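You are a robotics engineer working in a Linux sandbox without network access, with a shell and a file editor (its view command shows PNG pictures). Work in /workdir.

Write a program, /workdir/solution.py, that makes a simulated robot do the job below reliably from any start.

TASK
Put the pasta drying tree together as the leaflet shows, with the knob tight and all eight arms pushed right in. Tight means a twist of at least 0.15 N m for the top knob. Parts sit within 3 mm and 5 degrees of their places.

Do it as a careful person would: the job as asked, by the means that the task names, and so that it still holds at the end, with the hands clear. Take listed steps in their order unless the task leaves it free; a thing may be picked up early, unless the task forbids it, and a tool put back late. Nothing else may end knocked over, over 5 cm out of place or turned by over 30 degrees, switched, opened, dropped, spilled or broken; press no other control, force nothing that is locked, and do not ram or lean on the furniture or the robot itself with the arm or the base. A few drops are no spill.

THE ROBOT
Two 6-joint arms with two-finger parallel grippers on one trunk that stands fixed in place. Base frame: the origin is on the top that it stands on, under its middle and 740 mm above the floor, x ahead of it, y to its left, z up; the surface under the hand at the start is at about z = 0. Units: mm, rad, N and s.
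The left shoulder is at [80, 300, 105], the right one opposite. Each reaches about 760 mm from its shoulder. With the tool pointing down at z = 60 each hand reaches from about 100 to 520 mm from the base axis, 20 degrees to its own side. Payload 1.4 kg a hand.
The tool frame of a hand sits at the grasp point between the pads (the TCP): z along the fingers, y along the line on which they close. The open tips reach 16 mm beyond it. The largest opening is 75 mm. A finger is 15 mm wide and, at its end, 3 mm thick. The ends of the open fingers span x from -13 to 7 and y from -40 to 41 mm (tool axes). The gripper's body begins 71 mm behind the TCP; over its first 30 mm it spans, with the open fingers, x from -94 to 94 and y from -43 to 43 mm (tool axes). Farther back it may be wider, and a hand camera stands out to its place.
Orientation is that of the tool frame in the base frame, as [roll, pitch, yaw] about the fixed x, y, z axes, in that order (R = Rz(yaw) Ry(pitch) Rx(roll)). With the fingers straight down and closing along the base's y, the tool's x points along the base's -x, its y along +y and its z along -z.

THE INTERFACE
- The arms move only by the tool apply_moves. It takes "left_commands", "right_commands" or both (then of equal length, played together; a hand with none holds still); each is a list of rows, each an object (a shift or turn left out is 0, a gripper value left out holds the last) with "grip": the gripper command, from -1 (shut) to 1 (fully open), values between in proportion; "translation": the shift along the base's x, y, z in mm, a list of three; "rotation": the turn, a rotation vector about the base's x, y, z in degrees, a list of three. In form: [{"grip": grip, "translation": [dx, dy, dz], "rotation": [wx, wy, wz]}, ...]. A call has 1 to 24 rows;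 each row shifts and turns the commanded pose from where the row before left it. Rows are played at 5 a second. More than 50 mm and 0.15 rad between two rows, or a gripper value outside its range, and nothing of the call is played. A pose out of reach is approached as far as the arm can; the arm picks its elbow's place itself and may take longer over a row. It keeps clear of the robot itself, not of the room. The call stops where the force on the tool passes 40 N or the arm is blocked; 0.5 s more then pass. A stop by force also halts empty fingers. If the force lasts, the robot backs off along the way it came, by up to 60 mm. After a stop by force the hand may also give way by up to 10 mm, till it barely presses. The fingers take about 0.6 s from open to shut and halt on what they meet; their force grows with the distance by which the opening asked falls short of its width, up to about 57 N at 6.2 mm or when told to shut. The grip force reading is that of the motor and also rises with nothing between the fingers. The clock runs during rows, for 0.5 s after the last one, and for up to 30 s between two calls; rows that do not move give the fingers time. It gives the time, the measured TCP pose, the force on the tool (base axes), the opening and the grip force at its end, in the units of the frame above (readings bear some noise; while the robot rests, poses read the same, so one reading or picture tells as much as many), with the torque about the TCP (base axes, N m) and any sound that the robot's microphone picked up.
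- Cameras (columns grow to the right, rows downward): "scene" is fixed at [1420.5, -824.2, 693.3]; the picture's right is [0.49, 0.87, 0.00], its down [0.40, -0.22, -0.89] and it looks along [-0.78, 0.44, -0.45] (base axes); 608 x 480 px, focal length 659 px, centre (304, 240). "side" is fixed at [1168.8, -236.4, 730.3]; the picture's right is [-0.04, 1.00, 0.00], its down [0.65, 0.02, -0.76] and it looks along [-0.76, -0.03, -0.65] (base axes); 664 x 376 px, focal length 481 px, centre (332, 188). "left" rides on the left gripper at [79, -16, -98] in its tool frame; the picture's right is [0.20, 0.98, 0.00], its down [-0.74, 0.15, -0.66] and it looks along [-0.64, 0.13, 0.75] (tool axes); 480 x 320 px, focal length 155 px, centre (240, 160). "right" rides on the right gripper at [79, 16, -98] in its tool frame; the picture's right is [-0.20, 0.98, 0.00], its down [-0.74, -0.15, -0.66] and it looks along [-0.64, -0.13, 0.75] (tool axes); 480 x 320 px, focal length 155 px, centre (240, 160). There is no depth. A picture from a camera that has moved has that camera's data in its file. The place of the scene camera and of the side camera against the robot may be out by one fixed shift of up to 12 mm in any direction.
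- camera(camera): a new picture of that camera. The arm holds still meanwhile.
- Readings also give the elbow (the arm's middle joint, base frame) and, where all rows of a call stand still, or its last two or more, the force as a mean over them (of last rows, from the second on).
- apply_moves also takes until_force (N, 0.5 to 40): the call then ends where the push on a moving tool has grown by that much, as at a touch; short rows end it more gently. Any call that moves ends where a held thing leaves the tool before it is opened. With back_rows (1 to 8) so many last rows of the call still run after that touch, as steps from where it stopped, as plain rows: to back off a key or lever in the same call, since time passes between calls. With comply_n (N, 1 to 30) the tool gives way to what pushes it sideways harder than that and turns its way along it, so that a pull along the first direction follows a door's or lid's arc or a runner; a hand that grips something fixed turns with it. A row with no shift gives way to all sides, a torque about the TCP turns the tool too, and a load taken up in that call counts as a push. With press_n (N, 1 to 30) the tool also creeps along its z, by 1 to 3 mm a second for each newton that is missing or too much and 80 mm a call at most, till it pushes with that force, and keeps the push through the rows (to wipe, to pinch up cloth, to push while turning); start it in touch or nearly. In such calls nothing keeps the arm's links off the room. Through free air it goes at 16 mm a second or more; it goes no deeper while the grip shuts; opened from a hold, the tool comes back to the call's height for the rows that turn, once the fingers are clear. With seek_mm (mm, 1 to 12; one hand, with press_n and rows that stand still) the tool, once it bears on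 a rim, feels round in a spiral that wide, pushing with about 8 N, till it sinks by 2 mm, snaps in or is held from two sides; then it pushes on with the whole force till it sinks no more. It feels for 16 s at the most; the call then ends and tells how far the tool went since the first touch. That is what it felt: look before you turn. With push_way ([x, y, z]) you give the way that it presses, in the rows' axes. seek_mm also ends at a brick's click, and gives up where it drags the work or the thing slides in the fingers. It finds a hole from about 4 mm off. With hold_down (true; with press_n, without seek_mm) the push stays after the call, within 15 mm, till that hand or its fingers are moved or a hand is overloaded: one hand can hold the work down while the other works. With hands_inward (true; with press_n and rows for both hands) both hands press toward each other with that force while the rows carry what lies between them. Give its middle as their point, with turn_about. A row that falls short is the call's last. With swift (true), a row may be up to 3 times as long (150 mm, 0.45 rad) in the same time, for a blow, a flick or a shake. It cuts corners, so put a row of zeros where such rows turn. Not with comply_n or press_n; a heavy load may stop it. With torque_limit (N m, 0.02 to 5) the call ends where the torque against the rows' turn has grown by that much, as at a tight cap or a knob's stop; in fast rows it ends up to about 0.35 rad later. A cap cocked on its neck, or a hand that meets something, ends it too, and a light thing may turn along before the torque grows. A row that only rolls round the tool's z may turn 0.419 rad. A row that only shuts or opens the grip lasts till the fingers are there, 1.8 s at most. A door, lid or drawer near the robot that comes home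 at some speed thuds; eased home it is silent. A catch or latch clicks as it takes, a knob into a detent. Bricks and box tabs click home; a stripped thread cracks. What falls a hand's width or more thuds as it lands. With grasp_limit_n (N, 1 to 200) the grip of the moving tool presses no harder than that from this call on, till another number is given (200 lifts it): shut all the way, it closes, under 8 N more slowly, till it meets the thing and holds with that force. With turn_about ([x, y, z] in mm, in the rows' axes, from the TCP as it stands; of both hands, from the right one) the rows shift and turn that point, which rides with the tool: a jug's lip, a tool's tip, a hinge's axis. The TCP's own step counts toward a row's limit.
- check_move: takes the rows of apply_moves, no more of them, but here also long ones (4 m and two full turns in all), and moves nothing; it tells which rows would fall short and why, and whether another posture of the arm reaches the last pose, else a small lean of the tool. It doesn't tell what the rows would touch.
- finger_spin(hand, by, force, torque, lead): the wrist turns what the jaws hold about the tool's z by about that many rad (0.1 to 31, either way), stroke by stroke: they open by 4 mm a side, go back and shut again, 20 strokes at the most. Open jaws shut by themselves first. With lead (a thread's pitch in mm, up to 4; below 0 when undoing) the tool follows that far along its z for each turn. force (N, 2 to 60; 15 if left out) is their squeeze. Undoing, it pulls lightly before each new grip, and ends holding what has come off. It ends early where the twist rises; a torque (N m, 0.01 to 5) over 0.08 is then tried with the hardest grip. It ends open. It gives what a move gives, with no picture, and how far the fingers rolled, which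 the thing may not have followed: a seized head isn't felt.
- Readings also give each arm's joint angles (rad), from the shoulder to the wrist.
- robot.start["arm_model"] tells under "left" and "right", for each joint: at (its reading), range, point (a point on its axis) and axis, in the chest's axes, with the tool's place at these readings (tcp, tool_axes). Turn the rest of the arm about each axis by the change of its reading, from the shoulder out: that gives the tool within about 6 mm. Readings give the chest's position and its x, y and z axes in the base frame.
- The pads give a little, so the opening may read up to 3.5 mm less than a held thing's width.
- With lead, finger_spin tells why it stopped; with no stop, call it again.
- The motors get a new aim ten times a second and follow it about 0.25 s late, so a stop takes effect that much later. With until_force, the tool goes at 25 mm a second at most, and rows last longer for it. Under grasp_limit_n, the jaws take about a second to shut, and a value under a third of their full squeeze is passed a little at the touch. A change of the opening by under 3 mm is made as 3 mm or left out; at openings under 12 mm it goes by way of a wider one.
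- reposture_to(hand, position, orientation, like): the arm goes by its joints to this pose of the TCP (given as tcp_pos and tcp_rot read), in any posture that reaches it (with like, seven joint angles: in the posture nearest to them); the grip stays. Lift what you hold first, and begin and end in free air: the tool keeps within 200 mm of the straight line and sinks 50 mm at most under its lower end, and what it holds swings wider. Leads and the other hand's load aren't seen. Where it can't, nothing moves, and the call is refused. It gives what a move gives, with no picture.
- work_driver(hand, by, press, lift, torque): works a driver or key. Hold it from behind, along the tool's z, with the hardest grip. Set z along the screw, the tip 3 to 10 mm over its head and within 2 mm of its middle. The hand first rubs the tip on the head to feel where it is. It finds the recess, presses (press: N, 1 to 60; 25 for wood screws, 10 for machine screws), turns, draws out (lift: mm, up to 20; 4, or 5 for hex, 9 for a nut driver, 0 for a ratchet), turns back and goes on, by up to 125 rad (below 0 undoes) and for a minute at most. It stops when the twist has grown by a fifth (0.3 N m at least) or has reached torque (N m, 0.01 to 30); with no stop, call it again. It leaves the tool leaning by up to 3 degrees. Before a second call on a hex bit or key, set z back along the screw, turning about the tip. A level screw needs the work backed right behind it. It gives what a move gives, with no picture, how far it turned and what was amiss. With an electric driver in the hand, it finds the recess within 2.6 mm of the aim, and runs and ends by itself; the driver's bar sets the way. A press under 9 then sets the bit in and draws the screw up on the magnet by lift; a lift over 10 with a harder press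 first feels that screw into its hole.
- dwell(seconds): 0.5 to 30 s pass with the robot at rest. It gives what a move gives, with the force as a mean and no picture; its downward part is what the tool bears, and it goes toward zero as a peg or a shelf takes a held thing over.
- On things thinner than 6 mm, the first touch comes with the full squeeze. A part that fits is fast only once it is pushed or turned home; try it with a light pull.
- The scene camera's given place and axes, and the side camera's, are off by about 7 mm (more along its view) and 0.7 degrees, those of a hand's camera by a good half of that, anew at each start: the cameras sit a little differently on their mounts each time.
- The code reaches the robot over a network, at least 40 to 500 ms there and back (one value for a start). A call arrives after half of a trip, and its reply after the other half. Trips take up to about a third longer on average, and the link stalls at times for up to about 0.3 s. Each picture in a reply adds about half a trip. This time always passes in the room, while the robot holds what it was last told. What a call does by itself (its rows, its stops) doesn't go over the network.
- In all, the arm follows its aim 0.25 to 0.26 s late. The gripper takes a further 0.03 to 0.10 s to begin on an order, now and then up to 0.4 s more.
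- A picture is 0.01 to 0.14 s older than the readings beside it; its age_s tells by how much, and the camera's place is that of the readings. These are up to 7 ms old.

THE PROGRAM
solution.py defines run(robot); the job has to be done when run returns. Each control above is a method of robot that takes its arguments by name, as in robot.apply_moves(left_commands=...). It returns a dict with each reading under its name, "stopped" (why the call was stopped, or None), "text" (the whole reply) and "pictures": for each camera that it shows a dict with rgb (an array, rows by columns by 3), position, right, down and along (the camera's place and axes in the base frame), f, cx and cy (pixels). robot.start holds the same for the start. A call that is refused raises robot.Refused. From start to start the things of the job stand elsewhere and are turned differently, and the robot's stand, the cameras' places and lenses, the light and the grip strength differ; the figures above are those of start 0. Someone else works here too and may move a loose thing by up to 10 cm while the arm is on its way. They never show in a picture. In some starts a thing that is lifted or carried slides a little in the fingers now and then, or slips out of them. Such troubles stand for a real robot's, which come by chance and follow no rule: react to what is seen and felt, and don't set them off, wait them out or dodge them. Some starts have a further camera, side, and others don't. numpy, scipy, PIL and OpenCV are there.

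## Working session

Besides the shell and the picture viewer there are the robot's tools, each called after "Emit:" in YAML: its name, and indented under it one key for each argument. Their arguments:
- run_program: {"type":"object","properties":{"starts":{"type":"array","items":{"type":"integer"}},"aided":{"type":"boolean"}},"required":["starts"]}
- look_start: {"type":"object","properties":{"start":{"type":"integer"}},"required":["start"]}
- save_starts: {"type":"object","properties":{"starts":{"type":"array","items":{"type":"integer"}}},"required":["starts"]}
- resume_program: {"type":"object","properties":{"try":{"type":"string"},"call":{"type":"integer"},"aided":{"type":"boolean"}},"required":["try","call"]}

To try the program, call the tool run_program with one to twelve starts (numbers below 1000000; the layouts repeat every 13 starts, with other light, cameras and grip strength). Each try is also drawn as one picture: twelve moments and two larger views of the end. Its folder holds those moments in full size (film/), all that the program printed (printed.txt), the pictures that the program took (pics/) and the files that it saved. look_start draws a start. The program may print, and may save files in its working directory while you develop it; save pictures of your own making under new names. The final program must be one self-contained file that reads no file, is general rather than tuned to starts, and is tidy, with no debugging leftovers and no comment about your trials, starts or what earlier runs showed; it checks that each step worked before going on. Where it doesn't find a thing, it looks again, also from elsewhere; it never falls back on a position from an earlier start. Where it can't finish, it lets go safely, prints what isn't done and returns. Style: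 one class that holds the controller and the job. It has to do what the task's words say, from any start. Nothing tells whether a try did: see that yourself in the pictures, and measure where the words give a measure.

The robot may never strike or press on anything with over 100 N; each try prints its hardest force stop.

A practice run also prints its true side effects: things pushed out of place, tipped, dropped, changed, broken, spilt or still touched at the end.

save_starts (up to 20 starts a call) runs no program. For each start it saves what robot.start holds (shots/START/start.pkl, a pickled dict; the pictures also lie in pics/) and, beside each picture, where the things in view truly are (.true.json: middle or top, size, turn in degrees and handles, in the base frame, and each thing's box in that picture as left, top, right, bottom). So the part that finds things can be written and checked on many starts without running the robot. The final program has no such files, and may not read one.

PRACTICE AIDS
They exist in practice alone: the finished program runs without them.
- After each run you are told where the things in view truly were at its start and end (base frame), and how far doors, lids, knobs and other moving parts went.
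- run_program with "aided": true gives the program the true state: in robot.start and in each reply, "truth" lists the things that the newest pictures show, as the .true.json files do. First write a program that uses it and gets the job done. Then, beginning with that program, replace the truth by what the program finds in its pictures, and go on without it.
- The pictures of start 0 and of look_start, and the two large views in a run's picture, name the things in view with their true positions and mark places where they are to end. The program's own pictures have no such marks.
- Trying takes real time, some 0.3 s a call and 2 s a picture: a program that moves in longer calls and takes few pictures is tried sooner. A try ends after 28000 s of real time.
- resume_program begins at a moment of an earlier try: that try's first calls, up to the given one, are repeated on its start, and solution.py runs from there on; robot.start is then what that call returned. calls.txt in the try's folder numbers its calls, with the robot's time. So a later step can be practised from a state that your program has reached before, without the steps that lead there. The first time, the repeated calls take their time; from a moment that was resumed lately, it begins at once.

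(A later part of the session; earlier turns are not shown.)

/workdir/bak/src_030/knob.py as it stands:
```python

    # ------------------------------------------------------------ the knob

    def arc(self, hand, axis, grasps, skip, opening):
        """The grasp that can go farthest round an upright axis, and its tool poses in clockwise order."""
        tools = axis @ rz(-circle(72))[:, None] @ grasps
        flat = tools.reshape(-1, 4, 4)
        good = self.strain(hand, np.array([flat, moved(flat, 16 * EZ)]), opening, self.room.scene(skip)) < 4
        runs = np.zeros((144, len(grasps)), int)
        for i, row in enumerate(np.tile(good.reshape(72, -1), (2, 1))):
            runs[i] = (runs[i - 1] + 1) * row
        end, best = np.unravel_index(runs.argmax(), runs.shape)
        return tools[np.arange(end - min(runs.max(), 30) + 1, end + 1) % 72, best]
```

```bash
cd /workdir && cat src/job.py src/knob.py
```

```text
    # ------------------------------------------------------------ choosing grasps

    BACK, UP = 58, 40 * EZ

    @staticmethod
    def gape(width, way=EZ):
        """The opening with which the fingers come to a thing of this width and leave it, by the way that it moves."""
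        return min(75.0, width + (22 if width > 20 else 12 if unit(way)[2] > 0.5 else 34))

    def strain(self, hand, stages, opening, scene):
        """What it costs to pass through tool poses (stage, choice); infinite where it can't be done."""
        q = ik(hand, stages)
        spare = leeway(q).min(0)
        cost = np.where(spare > self.room.LEEWAY, 12 * ramp(spare, 25 * DEG, 0) ** 3, np.inf)
        wrist = norm((stages @ pose(p=-TOOL))[..., :2, 3] - BASE[hand][:2]).min(0)
        cost += 4 * ramp(wrist, 150, 50) ** 2 + 2 * ramp(q[..., 2].min(0), 55 * DEG, 20 * DEG) ** 2
        for failed in self.room.shunned[hand]:
            cost += 5 * ramp(norm((q[0] - failed) * JOINT_REACH), 150, 30)
        room = np.full(len(cost), np.inf)
        for stage in q:
            fit = np.isfinite(cost)
            if fit.any():
                room[fit] = np.minimum(room[fit], self.room.clearance(hand, stage[fit], opening, scene))
                cost[room < 1.5] = np.inf
        return cost + 5 * ramp(room, 12, 0) ** 2

    def fitness(self, hand, tools, way, width, scene):
        """The cost of tool poses at which a part is taken or left. If it moves sideways, the camera has to lead."""
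        sideways = unit(way)[2] < 0.5
        cost, leads = np.full(len(tools), np.inf), (tools[:, :3, 0] @ unit(way) <= -0.4) | ~sideways
        T = tools[leads]
        stages = np.array([T, T @ shift(z=-self.BACK), moved(T, way)])
        cost[leads] = self.strain(hand, stages, self.gape(width, way), scene)
        return cost + sideways * (3 * ramp(tools[:, :3, 2] @ unit(way), -0.35, 0.1) + 2 * tools[:, 2, 1] ** 2)

    def rate(self, hand, part, places, way):
        """For each grasp of a part: the least cost of having it at one of these places, from where it moves by
        way, and the grasp's symmetric twin that has this cost."""
        poses, widths, _ = part.shape.grasps
        twins = part.shape.symmetries[:, None] @ poses
        tools = (np.reshape(places, (-1, 1, 1, 4, 4)) @ twins).reshape(-1, len(poses), 4, 4)
        cost, scene = np.full(tools.shape[:2], np.inf), self.room.scene([part])
        for width in np.unique(widths):
            chosen = (widths == width) & (tools[..., 2, 2] < 0.6)
            cost[chosen] = self.fitness(hand, tools[chosen], way, width, scene)
        return cost.min(0), twins[cost.argmin(0) % len(twins), np.arange(len(poses))]

    def rates(self, part, places, way=UP):
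        return {hand: self.rate(hand, part, places, way) for hand in HANDS}

    def rates_here(self, part):
        return self.rates(part, self.world.place(part), self.way_out(part))

    def way_out(self, part):
        """The move that frees a part: out of its socket, or upward and, from the end of an arm's reach, nearer."""
        place = self.world.place(part)[:3, 3]
        if part.parent and part.root().fitted:
            return 40 * unit((place - self.world.place(part.parent)[:3, 3]) * [1, 1, 0])
        inward = min((base - place for base in BASE.values()), key=norm)
        return self.UP + 20 * unit(inward) * (norm(inward) > 660 and not part.parent)

    @staticmethod
    def choose(part, start, goal):
        """The best grasp to take a part from one rated place to another: its cost, hand, pose and width."""
        _, widths, costs = part.shape.grasps
        totals = {hand: costs + start[hand][0] + goal[hand][0] for hand in HANDS}
        hand = min(totals, key=lambda hand: totals[hand].min())
        best = totals[hand].argmin()
        return totals[hand][best], hand, start[hand][1][best], widths[best]

    def twins(self, hand, goals, way):
        """Goals for the held part with their symmetric twins, and what each costs."""
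        part = self.held[hand]
        goals = (np.reshape(goals, (-1, 1, 4, 4)) @ part.shape.symmetries).reshape(-1, 4, 4)
        return goals, self.fitness(hand, goals @ inv(part.pose), way, self.width[hand], self.room.scene([part]))

    def twin(self, hand, goals, way):
        """That one of the goals and their twins which best suits the part as it is held."""
        goals, cost = self.twins(hand, goals, way)
        if np.isinf(cost.min()):
            raise Failure(f"the {self.held[hand].name} can't be put in its place as it is held")
        return goals[cost.argmin()]

    def spots(self, part, count):
        """Some poses in which a part could lie on the table, clear of everything and of the tree's site."""
        rng, room, shape, n = self.rng, self.room, part.shape, 4000
        spots = shift(rng.uniform(80, 620, n), rng.uniform(-700, 220, n)) @ rz(rng.uniform(0, 2 * np.pi, n))
        spots = spots @ np.array(shape.rests)[rng.integers(len(shape.rests), size=n)]
        centres, radii = carry(spots, shape.balls), shape.balls[:, 3]
        apart = np.minimum(room.lookup(room.table, centres[..., :2]), norm(centres - self.site[:3, 3]) - 125)
        for other, T in room.scene([part]):
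            apart = np.minimum(apart, to_boxes(apply(inv(T), centres), other.boxes))
        return spots[np.argsort(-np.minimum((apart - radii).min(1), 30), kind='stable')[:count]]

    # ------------------------------------------------------------ taking and leaving

    def fetch(self, part, goals, way=UP):
        """Gets a part into a hand that can take it to one of the goals, by way of the table if need be."""
        for hand, held in self.held.items():
            if held is part and self.twins(hand, goals, way)[1].min() < 20:
                return hand
            if held:
                self.put(hand, self.spots(held, 150))
        for fair in (14, 22, 30):
            self.locate(part)
            start, goal = self.rates_here(part), self.rates(part, goals, way)
            direct, detours = self.choose(part, start, goal), []
            for spot in self.spots(part, 150) if direct[0] > fair else ():
                between = self.rates(part, spot)
                first = self.choose(part, start, between)
                detours.append((first[0] + min(self.choose(part, between, goal)[0], 1000) + 5, first, spot))
                if detours[-1][0] < fair:
                    break
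            cost, first, spot = min(detours, key=lambda detour: detour[0], default=(np.inf, None, None))
            self.say('FETCH', part.name, 'direct %.1f' % direct[0], direct[1], 'detour %.1f' % cost, first and (round(first[0], 1), first[1], spot[:3, 3])) #D
            if direct[0] < cost:
                self.pick(direct[1], part, *direct[2:])
                return direct[1]
            if np.isinf(cost):
                self.scout(apply(self.world.place(part), part.shape.middle))
            else:
                self.pick(first[1], part, *first[2:])
                self.put(first[1], spot)
        raise Failure(f'there is no way to grasp the {part.name}')

    def take(self, hand, part, grasp, width, opening, force):
        """Closes the fingers on a part, with the tool at a pose in the part's frame."""
        world = self.world
        planned = world.place(part) @ grasp
        self.say('TAKE', hand, part.name, untwist(grasp) * U, ik(hand, planned) / DEG) #D
        self.grip(hand, opening)
        self.travel(hand, planned @ shift(z=-self.BACK), planned)
        if not self.expect(part, hand):
            raise Failure(f"the {part.name} doesn't show")
        tool = world.place(part) @ grasp
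        self.say('hover', untwist(inv(planned) @ tool) * U, np.sqrt(np.diag(world.doubt(part, hand))) * U) #D
        if gap(tool, planned)[0] > 15 or gap(tool, planned)[1] > 8 * DEG:
            raise Failure(f'the {part.name} has moved')
        try:
            self.approach(hand, tool, 24 * tool[:3, 2])
            self.expect(part, hand)
            miss, turn = gap(world.place(hand), world.place(part) @ grasp)
            self.say('at grasp', untwist(inv(world.place(hand)) @ world.place(part) @ grasp) * U) #D
            if miss > 12 or turn > 8 * DEG:
                raise Failure(f'the {part.name} has moved')
            if miss > 3 or part.fitted:
                self.settle(hand, world.place(part) @ grasp)
            if not width - 5 < self.grip(hand, 0, force) < width + 3:
                raise Failure(f'the fingers missed the {part.name}')
        except Failure:
            self.release(hand, opening)
            world.jog(part, 3)
            raise

    def pick(self, hand, part, grasp, width):
        """Takes a part and lifts it."""
        world, way = self.world, self.way_out(part)
        self.take(hand, part, grasp, width, self.gape(width, way), 8 if part.name == 'dowel' else 40)
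        world.hold(part, hand)
        world.loosen(part, sigmas((0.7, 4, 0.7), (4, 1.5, 4)), world.place(hand))
        world.constrain(part, hand, grasp, world.place(hand), sigmas((np.inf, 0.4, np.inf), (0.5, np.inf, 0.5)))
        self.held[hand], self.width[hand] = part, width
        self.slide(hand, moved(world.place(hand), way))
        self.examine(hand)
        self.say('lifted', world.opening[hand], untwist(part.pose @ grasp) * U, np.sqrt(np.diag(world.doubt(part, hand))) * U) #D

    def examine(self, hand):
        """Finds how the held part sits in the fingers, where it may have slid."""
        part = self.held[hand]
        for scale in (0.5, 5, 12):
            self.world.jog(part, scale)
            if part in self.look(hand):
                return
        self.call('dwell', seconds=0.5)
        self.check_holds()
        if part.misses > 1:
            raise Failure(f"the {part.name} doesn't show in the fingers")

    def release(self, hand, opening):
        self.held[hand] = None
        self.grip(hand, opening)
        self.back_out(hand, self.world.place(hand) @ shift(z=-self.BACK))

    def put(self, hand, goals):
        """Sets the held part down on the table."""
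        world, part = self.world, self.held[hand]
        goal = self.twin(hand, goals, self.UP)
        self.travel(hand, moved(goal, self.UP) @ inv(part.pose), goal @ inv(part.pose))
        with suppress(Failure):
            self.examine(hand)
        self.check_holds()
        self.slide(hand, moved(goal, -1.5 * EZ) @ inv(part.pose))
        self.say('put', part.name, untwist(inv(goal) @ world.place(part)) * U) #D
        world.lay(part, goal, sigmas((4, 4, 0), (0, 0, 2.5)))
        self.release(hand, self.gape(self.width[hand]))
        self.expect(part, hand)

    # ------------------------------------------------------------ the feet, the post and what goes on it

    def choose_site(self):
        """Where the lower foot is to lie, and the parts that are in the way there. The tree mustn't come between
        an arm and the parts that it has to fetch, and the post should go in without being laid down again."""
        world, room, post = self.world, self.room, self.world.part['post']
        x, y, yaw = grid(np.arange(200, 440, 15), np.arange(-280, 40, 15), circle(24)[:12])
        sites, foot = shift(x, y) @ rz(yaw), world.part['lower foot'].shape.balls[:, :3]
        cross = carry(sites, np.vstack([foot, apply(rz(np.pi / 2), foot)]))
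        cost = np.hypot(x - 310, y + 100) / 20 + 100 * ramp(room.lookup(room.table, cross[..., :2]).min(1), 25, 5)
        nearness = {}
        for part in (part for part in world.parts if part.name != 'lower foot'):
            T, balls = world.place(part), cross[:, :len(foot) * (1 if part.name == 'upper foot' else 2)]
            nearness[part] = ramp(to_boxes(apply(inv(T), balls), part.shape.boxes).min(1), 40, 20)
            cost += (8 if part.name in world.part else 100) * nearness[part]
            if part.name not in ('upper foot', 'post', 'dowel'):
                reach = to_segment(sites[:, :3, 3], min(BASE.values(), key=lambda base: norm(base - T[:3, 3])), T[:3, 3])
                cost += 12 * ramp(reach, 230 if part.name == 'rack' else 150, 50) ** 2
        start, totals = self.rates_here(post), {}
        for i in np.argsort(cost)[:150]:
            goal = self.rates(post, sites[i] @ shift(z=2))
            totals[i] = cost[i] + min(self.choose(post, start, goal)[0], 12 + min(goal['right'][0].min(), 12))
        best = min(totals, key=totals.get)
        self.say('site', totals[best], x[best], y[best], yaw[best] / DEG, [(p.name, n[best]) for p, n in nearness.items() if n[best]]) #D
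        return sites[best], [part for part, near in nearness.items() if near[best] > 0.5]

    def lay_foot(self):
        """Clears a site that both arms reach well, and lays the lower foot there."""
        world, foot = self.world, self.world.part['lower foot']
        for body in world.bodies:
            if body.shape:
                self.locate(body)
        self.site, blockers = self.choose_site()
        for part in blockers:
            spots = self.spots(part, 8)
            self.put(self.fetch(part, spots), spots)
        self.put(self.fetch(foot, self.site), self.site)
        foot.fitted = True

    def watch(self, hand, points, tools, near, liking):
        """Brings the other hand's camera to where it shows these points, if it can. Gives the cameras that do."""
        watched = self.view(OTHER[hand], points, near, near + 130, liking, [self.arm_at(hand, np.array(tools))])
        return [hand] + [OTHER[hand]] * watched

    def mate(self, hand, joint, seat):
        """Lowers the held part into a twin of its seat, watched by both hands. Gives the cameras that show it."""
        world, part, base = self.world, self.held[hand], self.world.part[joint.base]
        nose = (joint.mouth - joint.depth) * EZ
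        tip, above = apply(inv(seat), nose), joint.clear + 12

        def tool(height, aside=(0, 0)):
            return world.place(base) @ moved(seat, (*aside, height)) @ inv(part.pose)

        def offset():
            return apply(inv(world.place(base)) @ world.place(part), tip) - nose

        def press(height, aside=(0, 0)):
            self.settle(hand, tool(height, aside), learning=0)
            self.say('  pressed', height, aside, offset(), self.reply[hand + '_ft_force']) #D
            world.jog(base, 0.5)
            world.jog(part, 0.4)
            seen = self.look(*cameras)
            self.say('  looked', offset(), part in seen, base in seen) #D
            return offset()[2]

        planned = tool(above)
        self.travel(hand, planned, tool(0))
        self.examine(hand)
        mouth = apply(world.place(base), np.outer(joint.mouth + np.array([-12, 0, 12]), EZ))
        own = unit(world.place(world.cameras[hand])[:3, 3] - mouth[1])
        cameras = self.watch(hand, mouth, [tool(joint.depth), tool(0), tool(above)], 130,
                             lambda away: -3 * (away @ own) ** 2 - 2 * away[:, 2] ** 2)
        self.expect(base, *cameras)
        self.say('MATE', part.name, cameras, offset(), ik(hand, tool(0)) / DEG) #D
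        if gap(planned, tool(above))[0] > 25 or gap(planned, tool(above))[1] > 15 * DEG:
            raise Failure(f'the {base.name} has moved')
        try:
            self.slide(hand, tool(above), tool(joint.depth + 5))
            self.settle(hand, tool(joint.depth + 5), 3, apply(part.pose, tip))
            self.look(*cameras)
            self.say('  over', offset(), np.sqrt(np.diag(world.doubt(part, base))) * U) #D
            for aside in ((0, 0), (0.8, 0), (-0.8, 0), (0, 0.8), (0, -0.8)):
                self.slide(hand, tool(joint.depth + 1.5, aside))
                if press(joint.depth - 5, aside) < joint.depth - min(2.5, 0.2 * joint.depth):
                    break
                self.slide(hand, tool(joint.depth + 5))
                self.look(*cameras)
            else:
                raise Failure(f"the {part.name} doesn't go in")
            if joint.depth > 5:
                self.slide(hand, tool(-2), pace=6)
                if press(-3) > 2.5 and press(-6) > 2.5:
                    raise Failure(f"the {part.name} doesn't go right down")
        except Failure:
            if self.held[hand]:
                self.back_out(hand, tool(above))
            else:
                self.seat(part, joint, [hand])
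            raise
        return cameras

    def seat(self, part, joint, cameras):
        """Leaves a part in its seat, and makes sure that it stays there."""
        world, hand = self.world, cameras[0]
        world.reset(part, world.part[joint.base], joint.seat, sigmas(0.5, 0.7),
                    scatter(sigmas((0.25, 0.25, 0.05), joint.play)))
        self.release(hand, self.gape(self.width[hand]))
        world.jog(part, 0.5)
        shown = self.expect(part, *cameras)
        self.say('SEATED', part.name, shown, untwist(inv(joint.seat) @ part.pose) * U, self.true(part.name)) #D
        part.fitted = True

    def fit(self, name):
        world, joint = self.world, self.JOINTS[name]
        part, base, way = world.part[name], world.part[joint.base], (joint.clear + 12) * EZ
        self.locate(base)
        hand = self.fetch(part, world.place(base) @ joint.seat, way)
        seat = inv(world.place(base)) @ self.twin(hand, world.place(base) @ joint.seat, way)
        self.seat(part, joint, self.mate(hand, joint, seat))

    # ------------------------------------------------------------ the knob

    KNOB_HOME, KNOB_GAPE, STEP = 292, 56, 5 * DEG
    KNOB_GRASPS = shift(z=22) @ ry(np.pi - np.arange(50, 95, 10) * DEG)
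    TIGHT, DRAG = 0.25, 0.10  # N m: the twist aimed for, and the least that the wrists' friction adds to its reading

    def arc(self, hand, axis, grasps):
        """The tool poses, in clockwise order, of the grasp that can go farthest round an upright axis."""
        count = round(2 * np.pi / self.STEP)
        tools = axis @ rz(-circle(count))[:, None] @ grasps
        flat, scene = tools.reshape(-1, 4, 4), self.room.scene([self.world.part['knob']])
        cost = self.strain(hand, np.array([flat, moved(flat, 22 * EZ)]), self.KNOB_GAPE, scene)
        runs = np.zeros((2 * count, len(grasps)), int)
        for i, row in enumerate(np.tile(cost.reshape(count, -1) < max(4, cost.min() + 3), (2, 1))):
            runs[i] = (runs[i - 1] + 1) * row
        end, best = np.unravel_index(runs.argmax(), runs.shape)
        return tools[np.arange(end - min(runs.max(), 26) + 1, end + 1) % count, best]

    def start_knob(self):
        """Sets the knob on its stud and gives it a first turn."""
        world, joint = self.world, self.JOINTS['knob']
        knob, post = world.part['knob'], world.part['post']
        self.locate(post)
        top = world.place(post) @ joint.seat
        hand = self.fetch(knob, top, 22 * EZ)
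        arc = self.arc(hand, top, inv(knob.pose)[None])
        ends = np.array([arc @ shift(z=-self.BACK)])
        arc = arc[:1 + np.flatnonzero(np.isfinite(self.strain(hand, ends, self.KNOB_GAPE, None))).max(initial=-1)][-13:]
        self.say('first turn', len(arc)) #D
        if len(arc) < 5:
            self.working = hand, ik(hand, self.twin(hand, top, 22 * EZ) @ inv(knob.pose))
            raise Failure("the knob can't be turned as it is held")
        seats = inv(world.place(post)) @ arc @ knob.pose
        cameras = self.mate(hand, joint, seats[0])
        with suppress(Failure):
            self.slide(hand, *(world.place(post) @ moved(seats[1:], -2 * EZ) @ inv(knob.pose)))
        self.seat(knob, joint, cameras)

    def brace(self, hand, reserved):
        """Holds the post still, clear of reserved balls."""
        world, post = self.world, self.world.part['post']
        poses, _, costs = post.shape.grasps
        grasps = (post.shape.symmetries[:, None] @ poses).reshape(-1, 4, 4)
        tools = world.place(post) @ grasps
        cost = np.tile(costs, 4) + self.fitness(hand, tools, 0.1 * EZ, 28, self.room.scene([post]))
        fit = np.isfinite(cost)
        if not fit.any():
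            raise NoWay(f"the {hand} hand can't hold the post")
        cost[fit] += 20 * ramp(self.room.clearance(hand, ik(hand, tools[fit]), 50, None, others=[reserved]), 45, 10)
        self.say('brace', hand, cost.min()) #D
        self.take(hand, post, grasps[cost.argmin()], 28, 50, 40)
        self.bracing = hand

    def tighten(self):
        """Screws the knob down with one hand while the other holds the post."""
        world, knob = self.world, self.world.part['knob']
        self.locate(knob)
        arcs = {hand: self.arc(hand, world.place(knob), self.KNOB_GRASPS) for hand in HANDS}
        hand = max(HANDS, key=lambda hand: len(arcs[hand]) - 6 * len(self.room.shunned[hand]))
        self.say('TIGHTEN', hand, {h: len(a) for h, a in arcs.items()}) #D
        if len(arcs[hand]) < 6:
            raise Failure('there is no way to turn the knob')
        arc, middle = inv(world.place(knob)) @ arcs[hand], len(arcs[hand]) // 2
        entries = np.array([moved(arc[middle] @ shift(z=-back), up * EZ) for back, up in ((30, 30), (0, 40), (50, 0))])
        entry = entries[self.strain(hand, world.place(knob) @ entries[None], 75, self.room.scene()).argmin()]
        self.grip(hand, self.KNOB_GAPE)
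        self.park(hand)
        self.brace(OTHER[hand], self.arm_at(hand, arcs[hand][::3]))
        try:
            self.travel(hand, world.place(knob) @ entry, world.place(knob) @ arc[middle])
            world.jog(knob)
            self.expect(knob, hand)
            try:
                self.slide(hand, *(world.place(knob) @ np.array([entry, *arc[middle::-1]])))
                self.screw(hand, arc)
            finally:
                self.grip(hand, self.KNOB_GAPE)
                at = gap(world.place(knob) @ arc, world.place(hand))[1].argmin()
                way = arc[np.linspace(at, middle, abs(at - middle) + 1).astype(int)]
                self.back_out(hand, *(world.place(knob) @ np.array([*way, entry])))
        finally:
            self.bracing = None
            self.release(OTHER[hand], 50)
            world.jog(knob)
        self.tight = True

    def screw(self, hand, arc):
        """Turns the knob stroke by stroke, from the arc's start, until both wrists feel that it is tight."""
        world, knob = self.world, self.world.part['knob']
        drags, hard = [self.DRAG], 0
        for _ in range(round(10 * 2 * np.pi / self.STEP / (len(arc) - 1))):
            world.jog(knob, 0.5)
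            world.loosen(knob, sigmas((0, 0, 0.1), 0))
            self.expect(knob, hand)
            if gap(world.place(hand), world.place(knob) @ arc[0])[0] > 2.5:
                self.settle(hand, world.place(knob) @ arc[0])
            self.say(' stroke', untwist(inv(world.place(knob) @ arc[0]) @ world.place(hand)) * U, knob.pose[:3, 3], self.true('knob')) #D
            if not 29 < self.grip(hand, 0, 45 if hard < 2 else 200) < 37:
                raise Failure('the fingers missed the knob')
            down = knob.pose[2, 3] < self.KNOB_HOME + 1.8
            for stretch in np.array_split(arc[1:], len(arc) // 6 if down or hard else 1):
                self.slide(hand, *(world.place(knob) @ stretch), pace=30)
                reading = (self.reply[hand + '_moment'][2] - self.reply[OTHER[hand] + '_moment'][2]) / 2
                twist_ = reading - max(self.DRAG, np.median(drags))
                self.say('   twist %.2f' % twist_, self.reply[hand + '_moment'][2], self.reply[OTHER[hand] + '_moment'][2], self.reply[hand + '_ft_force']) #D
                if (down or hard > 1) and twist_ > (self.TIGHT if hard < 5 else 0.7 * self.TIGHT):
                    return
            self.grip(hand, self.KNOB_GAPE)
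            if twist_ > 0.1:
                hard += 1
            else:
                drags.append(reading)
            knob.pose[2, 3] = max(knob.pose[2, 3] - (len(arc) - 1) * self.STEP / (2 * np.pi), self.KNOB_HOME - 0.3)
            self.slide(hand, *(world.place(knob) @ arc[-2::-1]), pace=40)
        raise Failure("the knob doesn't get tight")
```

```bash
cd /workdir && cat src/arms.py src/dev.py src/finder.py
```

```text
    # ------------------------------------------------------------ the arms of the tree

    SOCKETS = rz(circle(4)) @ shift(29, 0, 13) @ ry(np.pi / 2)  # at the mouth, with z outward and x downward
    DEPTH = 17

    def mouth(self, socket):
        return self.world.place(self.world.part[socket[0]]) @ self.SOCKETS[socket[1]]

    def aim_at(self, socket):
        """The pose of a dowel that is right in a socket, and the way out of there."""
        mouth = self.mouth(socket)
        return mouth @ shift(z=85 - self.DEPTH), 40 * mouth[:3, 2]

    def pair(self):
        """The dowel and the socket to take next, such that those left over suit one another too."""
        world = self.world
        sockets = [socket for socket, dowel in self.arms.items() if not dowel]
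        due = [socket for socket in sockets if socket[0] == sockets[0][0]]
        for hand, dowel in self.held.items():
            if dowel:
                return dowel, min(due, key=lambda socket: self.twins(hand, *self.aim_at(socket))[1].min())
        dowels = [dowel for dowel in world.dowels if not dowel.fitted]
        for dowel in dowels:
            self.locate(dowel)
        starts = [self.rates_here(dowel) for dowel in dowels]
        goals = [self.rates(dowels[0], *self.aim_at(socket)) for socket in sockets]
        cost = np.minimum([[self.choose(dowels[0], start, goal)[0] for start in starts] for goal in goals], 40)
        under = ramp(np.array([norm((world.place(dowel) - self.site)[:2, 3]) for dowel in dowels]), 350, 150)
        chosen = linear_sum_assignment(cost + 6 * np.outer([socket not in due for socket in sockets], under))[1]
        i = max(range(len(due)), key=lambda i: (cost[i, chosen[i]] < 40) * (cost[i, chosen[i]] + 6 * under[chosen[i]]))
        self.say('PAIR', [(s[0][0] + str(s[1]), world.dowels.index(dowels[j]), round(cost[k, j], 1)) for k, (s, j) in enumerate(zip(sockets, chosen))], i) #D
        return dowels[chosen[i]], sockets[i]

    def add_arm(self):
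        self.locate(self.world.part['post'])
        dowel, socket = self.pair()
        self.plant(self.fetch(dowel, *self.aim_at(socket)), socket)

    def plant(self, hand, socket):
        """Pushes the held dowel into a socket, following the tree as it gives way, until it goes no deeper."""
        world, dowel, hub = self.world, self.held[hand], self.world.part[socket[0]]
        mouth = self.mouth(socket)
        seat = inv(mouth) @ self.twin(hand, *self.aim_at(socket))
        tip, lift = apply(inv(seat), -self.DEPTH * EZ), 0.6

        def tool(depth):
            return self.mouth(socket) @ moved(seat, (-lift * (depth < 9), 0, self.DEPTH - depth)) @ inv(dowel.pose)

        def offset():
            """How far the dowel's tip is above, beside and inside the mouth."""
            return apply(inv(self.mouth(socket)) @ world.place(dowel), tip) * [-1, 1, -1]

        def push():
            start, goal, before = self.mouth(socket), tool(5), 0
            for _ in range(8):
                self.slide(hand, blend(world.place(hand), goal, np.array(0.45)))
                self.settle(hand, goal, learning=0.8)
                world.jog(hub, 0.9)
                world.jog(dowel, 0.4)
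                seen = self.look(*cameras)
                depth, given = offset()[2], -(inv(start) @ self.mouth(socket))[2, 3]
                self.say('  pushed', offset(), 'given %.1f' % given, dowel in seen, hub in seen, self.truth_in(hub, self.SOCKETS[socket[1]])) #D
                short = self.DEPTH - depth
                if (short < 0.7 and given > 2) or (short < 2 and depth - before < 1 and given > 6):
                    return True
                if given > 20:
                    break
                goal, before = tool(depth + np.clip(13 - given, 1, 6)), depth
            return False

        planned = tool(-30)
        self.travel(hand, planned, tool(25))
        self.examine(hand)
        across = unit(np.cross(world.place(world.cameras[hand])[:3, 3] - mouth[:3, 3], mouth[:3, 2]))
        cameras = self.watch(hand, apply(mouth, np.outer((2, 14, 40), EZ)),
                             [tool(-30), tool(25), tool(20) @ shift(z=-self.BACK)], 110,
                             lambda away: 3 * (away @ across) ** 2 - 3 * (away @ mouth[:3, 2] - 0.45) ** 2)
        self.expect(hub, *cameras)
        self.say('PLANT', hand, socket, cameras, offset(), ik(hand, tool(0)) / DEG) #D
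        if gap(planned, tool(-30))[0] > 25 or gap(planned, tool(-30))[1] > 15 * DEG:
            raise Failure('the tree has moved')
        try:
            self.slide(hand, tool(-24), tool(-8))
            for _ in range(3):
                self.settle(hand, tool(-8), 2, apply(dowel.pose, tip), 0.5)
                self.look(*cameras)
                self.say('  before', offset()) #D
                if norm(offset()[:2] - (lift, 0)) < 1.5:
                    break
            sag = self.sag[hand].copy()
            home = push()
            self.sag[hand] = sag
            if not home:
                raise Failure("an arm doesn't go in")
        except Failure:
            self.back_out(hand, tool(-30))
            world.jog(hub)
            raise
        pivot = self.SOCKETS[socket[1]] @ shift(z=-8)
        world.reset(dowel, hub, pivot @ ry(3 * DEG) @ shift(z=93 - self.DEPTH), sigmas((0.2, 0.2, 1.5), 0.1),
                    scatter(sigmas((0, 0, 0.3), (0.3, 0.3, 0)), shift(z=-76)))
        world.loosen(dowel, sigmas(0, (1, 1, 0)), world.place(hub) @ pivot)
        self.release(hand, self.gape(12, mouth[:3, 2]))
        world.jog(hub)
        self.expect(dowel, *cameras)
        self.say('PLANTED', socket, '%.1f' % self.depth(socket, dowel), self.truth_in(hub, self.SOCKETS[socket[1]])) #D
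        self.arms[socket], dowel.fitted, self.checked = dowel, True, False

    def depth(self, socket, dowel):
        return -(inv(self.mouth(socket)) @ self.world.place(dowel) @ shift(z=-85))[2, 3]

    def check_arms(self):
        """Looks at each arm once more; one that is gone or has crept out has to be put in again."""
        world = self.world
        for dowel in self.arms.values():
            world.loosen(dowel, sigmas((0, 0, 2.5), 0))
        seen = Counter()
        for socket, dowel in self.arms.items():
            for _ in range(2):
                if seen[dowel] < 2:
                    seen.update(self.look_at(apply(self.mouth(socket), 70 * EZ), 170, 300))
        for socket, dowel in self.arms.items():
            self.say('CHECK', socket, seen[dowel], dowel.misses, '%.1f' % self.depth(socket, dowel), self.truth_in(world.part[socket[0]], self.SOCKETS[socket[1]])) #D
            gone = not seen[dowel] and dowel.misses > 1
            if gone or self.depth(socket, dowel) < self.DEPTH - 3:
                self.arms[socket], dowel.fitted = None, False
            if gone:
                world.lose(dowel)
        self.checked = True

    # ------------------------------------------------------------ the job

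    def todo(self):
        """The steps that aren't done yet, in the leaflet's order."""
        part = self.world.part
        steps = [('look over the table', self.explored, self.explore),
                 ('lay the lower foot', part['lower foot'].fitted, self.lay_foot)]
        steps += [(f'fit the {name}', part[name].fitted, self.start_knob if name == 'knob' else partial(self.fit, name))
                  for name in self.JOINTS]
        steps += [('tighten the knob', self.tight, self.tighten)]
        steps += [(f'push in arm {i + 1}', i < sum(map(bool, self.arms.values())), self.add_arm) for i in range(8)]
        steps += [('check the arms', self.checked, self.check_arms)]
        return [(name, step) for name, done, step in steps if not done]

    def recover(self):
        """Gets the arms out of the way after a failure, and takes a fresh look."""
        world = self.world
        if self.working:
            self.room.shunned[self.working[0]].append(self.working[1])
        self.call('dwell', seconds=1)
        with suppress(Failure):
            self.check_holds()
        if self.explored:
            for hand in HANDS:
                with suppress(Failure):
                    self.park(hand)
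            self.look(*world.cameras)

    def finish(self):
        """Puts down what is still held and draws both arms back."""
        for hand in HANDS if self.explored else ():
            for _ in range(3):
                with suppress(Failure):
                    if self.held[hand]:
                        self.put(hand, self.spots(self.held[hand], 300))
                    self.park(hand)
                    break

    def assemble(self):
        tries, failure = Counter(), None
        while (todo := self.todo()) and tries[todo[0][0]] < self.TRIES:
            name, step = todo[0]
            tries[name] += 1
            self.say('STEP', name, tries[name]) #D
            try:
                if failure:
                    self.recover()
                self.working = None
                step()
                self.room.forgive()
                failure = None
            except Failure as error:
                failure = error
                self.say('FAILURE', error) #D
        self.finish()
        if todo:
            print(f"Not done: {', '.join(name for name, _ in todo)}." + (f' At the last try {failure}.' * bool(failure)))


def run(robot):
    Assembler(robot).assemble()


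import builtins, pickle, time, os, sys, traceback, copy
_f = open('log.txt', 'w')
np.set_printoptions(precision=2, suppress=True, linewidth=200, legacy='1.25')
def print(*a, **k): builtins.print(*a, file=_f, flush=True)
U = np.array([1, 1, 1, 57.3, 57.3, 57.3])
NAMES={'lower cross foot':'lower foot','upper cross foot':'upper foot','pasta tree post':'post','pale hub':'pale hub','dark hub':'dark hub','spacer collar':'collar','top knob':'knob','drying arm':'dowel'}

class Spy:
    """logs all calls"""
    def __init__(self, robot):
        self.robot = robot; self.start = robot.start; self.log = []; self.shots = []; self.plays = []; self.n = 0; self.truth = robot.start.get('truth'); self.owner = None; self.Refused = robot.Refused; self.t = 0; self.wall = 0
    def __getattr__(self, name):
        if name.startswith('__'): raise AttributeError(name)
        def f(**kw):
            t0 = time.time(); r = getattr(self.robot, name)(**kw); self.n += 1; self.wall += time.time() - t0
            if r.get('truth'): self.truth = r['truth']
            self.t = r.get('time', self.t)
            self.log.append((self.n, name, {k: v for k, v in r.items() if k not in ('pictures', 'text')}))
            extra = [l for l in r['text'].split('\n') if l and not l.startswith(('left_', 'right_', 'time', 'chest', 'taken', 'every row')) and 'joints allow' not in l]
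            if r.get('stopped') or (extra and name != 'camera'): print('  |', self.n, name, r.get('stopped'), extra)
            if name == 'camera':
                w = self.owner.world; p = r['pictures'][kw['camera']]
                self.shots.append(dict(p, rgb=cv2.imencode('.jpg', np.asarray(p['rgb'])[..., ::-1], [1, 93])[1], cam=kw['camera'], n=self.n, joints=dict(w.joints), opening=dict(w.opening), truth=r.get('truth')))
            return r
        return f

class DevPickler(pickle.Pickler):
    def persistent_id(self, o):
        if isinstance(o, type) and globals().get(o.__name__) is o and o.__name__ in ('Shape', 'Body', 'World', 'Room', 'Picture', 'Spy', 'Dev'): return o.__name__
    def reducer_override(self, o):
        if type(o).__name__ in ('Shape', 'Body', 'World', 'Room', 'Picture'): return object.__new__, (type(o),), o.__dict__
        return NotImplemented
class DevUnpickler(pickle.Unpickler):
    def persistent_load(self, n): return globals()[n]

class Dev(Assembler):
    def __init__(self, robot):
        spy = Spy(robot); super().__init__(spy); spy.owner = self; self.t0 = time.time(); self.c0 = time.process_time()
    def say(self, *a):
        print('[%d #%d t=%.0f]' % (self.robot.n, len(self.robot.shots), self.robot.t), *a)
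        if a[0] == 'STEP' and self.explored: self.checkpoint(self.robot.n)
    def noted(self, c, s):
        W = self.world; shot = self.robot.shots[-1]
        shot['camera'] = W.place(W.cameras[c]); shot['parts'] = [(p.name, W.place(p), p in s, W.fits.get(p)) for p in W.parts]
        for e in W.events: self.say('   event', c, *e)
        return s
    def look(self, *cameras):
        return set().union(*[self.noted(c, Assembler.look(self, c)) for c in cameras])
    def chart(self, c):
        return self.noted(c, super().chart(c))
    def checkpoint(self, tag):
        state = {k: v for k, v in self.__dict__.items() if k not in ('robot', 'reply', 't0', 'c0')}
        R = self.room; keep = R.views, R.space; R.dev = None; R.views, R.space = [(*v[:4], cv2.imencode('.png', v[4])[1]) for v in R.views], None
        G = {p.shape: p.shape.grasps for p in self.world.bodies if p.shape}
        for s in G: s.grasps = None
        with open(f'ck_{tag}.pkl', 'wb') as f: DevPickler(f).dump((state, self.robot.n))
        R.views, R.space = keep
        for s in G: s.grasps = G[s]
    def restore(self, path):
        fresh = self.world; state, n = DevUnpickler(open(path, 'rb')).load(); self.__dict__.update(state); self.robot.n = n
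        for a, b in zip(self.world.bodies, fresh.bodies): a.shape = b.shape
        self.room.set_heights(self.room.heights); self.room.views = [(*v[:4], cv2.imdecode(v[4], 0)) for v in self.room.views]
    def save(self):
        self.say('END wall %.0f robot %.0f cpu %.0f' % (time.time() - self.t0, self.robot.wall, time.process_time() - self.c0))
        pickle.dump({'log': self.robot.log, 'shots': self.robot.shots, 'start': self.robot.start}, open('log.pkl', 'wb'))
    def true(self, name):
        return [(t['centre'], t['yaw'], t.get('tilt')) for t in self.robot.truth or () if NAMES.get(t['name']) == name]
    def truth_in(self, hub, socket):
        h = [t for t in self.robot.truth or () if NAMES.get(t['name']) == hub.name]
        if not h: return ''
        c = np.array(h[0]['centre']); e = (self.world.place(hub) @ socket @ shift(z=70))[:3, 3]
        t = min((t for t in self.robot.truth if t['name'] == 'drying arm'), key=lambda t: norm(np.array(t['centre']) - e), default=None)
        return t and 'TRUE %.1f tilt %s' % (114 - norm(np.array(t['centre']) - c), t['tilt'])

RESUME = None
def run(robot):
    d = Dev(robot)
    try:
        if RESUME: d.restore(RESUME)
        d.assemble()
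    except Exception:
        print(traceback.format_exc())
    finally:
        d.save()


# ---------------------------------------------------------------- finding things that lie on the table

def hull(pixels):
    return cv2.convexHull(np.float32(pixels))


def centroid(polygon):
    moments = cv2.moments(polygon)
    return np.array([moments['m10'], moments['m01']]) / max(moments['m00'], 1e-6)


def overlap(a, b):
    """The share of their union that two convex polygons have in common."""
    common = cv2.intersectConvexConvex(a, b)[0]
    return common / (cv2.contourArea(a) + cv2.contourArea(b) - common)


class Finder:
    """Tells what the patches of wood in one picture are, and how they lie."""

    ANYWHERE = sigmas((40, 40, 0.3), (0.2, 0.2, 5))

    def __init__(self, picture, camera, doubt, hidden):
        """doubt is the covariance of the camera's pose; hidden tells which points in its frame are covered."""
        self.picture, self.camera, self.doubt, self.hidden = picture, camera, doubt, hidden

    def ground(self, pixels, height):
        rays = (pixels - self.picture.centre) / self.picture.f @ self.camera[:3, :2].T + self.camera[:3, 2]
        return self.camera[:3, 3] + rays * (self.camera[2, 3] - height) / np.maximum(-rays[..., 2:], 1e-3)

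    def silhouette(self, shape, X):
        return hull(self.picture.project(apply(X, shape.corners)))

    def patches(self, known):
        """The outlines and colours of the patches of wood on the table, less the known (shape, pose) pairs."""
        picture = self.picture
        taken = np.zeros(picture.size[::-1], np.uint8)
        for shape, T in known:
            X = inv(self.camera) @ T
            if apply(X, shape.corners)[:, 2].min() > 5:
                cv2.fillConvexPoly(taken, np.int32(self.silhouette(shape, X).round()), 1)
        taken = cv2.dilate(taken, np.ones((5, 5))) > 0
        wood = cv2.morphologyEx(np.uint8(picture.colours['wood'] > 0.5), cv2.MORPH_CLOSE, np.ones((2, 2)))
        count, labels, boxes, centres = cv2.connectedComponentsWithStats(np.uint8((wood > 0) & ~taken))
        for label in range(1, count):
            far = norm(self.ground(centres[label], 15) - self.camera[:3, 3])
            if boxes[label, 4] < max(45, (18 * picture.f / far) ** 2) or far > 5 * picture.f:
                continue
            patch = np.uint8(labels == label)
            ring = (cv2.dilate(patch, np.ones((11, 11))) > cv2.dilate(patch, np.ones((5, 5)))) & ~taken
            table = ring & (picture.colours['table'] > 0.5)
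            if table.sum() > 0.4 * ring.sum():
                light = picture.tones[..., 2]
                yield hull(np.argwhere(patch)[:, ::-1]), np.percentile(light[patch > 0], 80) - np.median(light[table])

    def guesses(self, outline, shape, rest):
        """The two poses in which a shape that rests this way would cover a patch best: (overlap, pose)."""
        centre, back, middle = centroid(outline), inv(self.camera), apply(rest, shape.middle)
        corners = cv2.boxPoints(cv2.minAreaRect(np.float32(self.ground(outline[:, 0], 15)[:, :2])))
        yaws = rz(np.arctan2(*(corners[1] - corners[0])[::-1]) + circle(24))
        fits = []
        for T in moved(yaws @ moved(rest, -middle), self.ground(centre, middle[2])):
            drawn = self.silhouette(shape, back @ T)
            if 0.4 < cv2.contourArea(drawn) / (cv2.contourArea(outline) + 1) < 2.2:
                aside = centre - centroid(drawn)
                fits.append((overlap(np.float32(drawn + aside), outline),
                             moved(T, self.ground(centre + aside, middle[2]) - self.ground(centre, middle[2]))))
        return sorted(fits, key=lambda fit: -fit[0])[:2]

    def leeway(self, shape, T):
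        """How far a guessed pose may be off, as a covariance in the shape's frame."""
        middle = apply(T, shape.middle)
        sight = middle - self.camera[:3, 3]
        level, view = inv(T) @ pose(p=middle), adjoint(inv(T))
        cov = view @ self.doubt @ view.T + scatter(self.ANYWHERE, level)
        across = np.linalg.svd(sight[None])[2][1:] @ adjoint(inv(level))[:3]
        noise = (1.5 + 1.5 * norm(sight) / self.picture.f) ** 2 * np.eye(2)
        return cov - cov @ across.T @ np.linalg.solve(across @ cov @ across.T + noise, across @ cov)

    def identify(self, outline, tone, kinds, rng):
        """Which of the named shapes a patch is: (name, guessed pose, fit); None unless one is clearly the best."""
        guesses = [(cover, name, i, T) for name, shape in kinds.items()
                   if (tone < -0.2 if shape.colour == 'dark' else tone > -0.35)
                   for i, rest in enumerate(shape.rests) for cover, T in self.guesses(outline, shape, rest)]
        enough = max([0.55] + [guess[0] - 0.17 for guess in guesses])
        scores, verdicts = {None: 0.67}, {}
        for cover, name, i, T in guesses:
            shape = kinds[name]
            fit = cover > enough and match(self.picture, shape, inv(self.camera) @ T, self.leeway(shape, T),
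                                           self.hidden, rng)
            if fit:
                score = fit[1] - 0.5 * (1 - overlap(self.silhouette(shape, fit[0]), outline)) + 0.04 * (i == 0)
                if score > scores.get((name, i), 0):
                    scores[name, i], verdicts[name, i] = score, (name, T, fit)
        best, *others = sorted(scores, key=scores.get, reverse=True)
        self.scores = scores #D
        return verdicts[best] if best and scores[best] - scores[others[0]] > 0.05 else None
```

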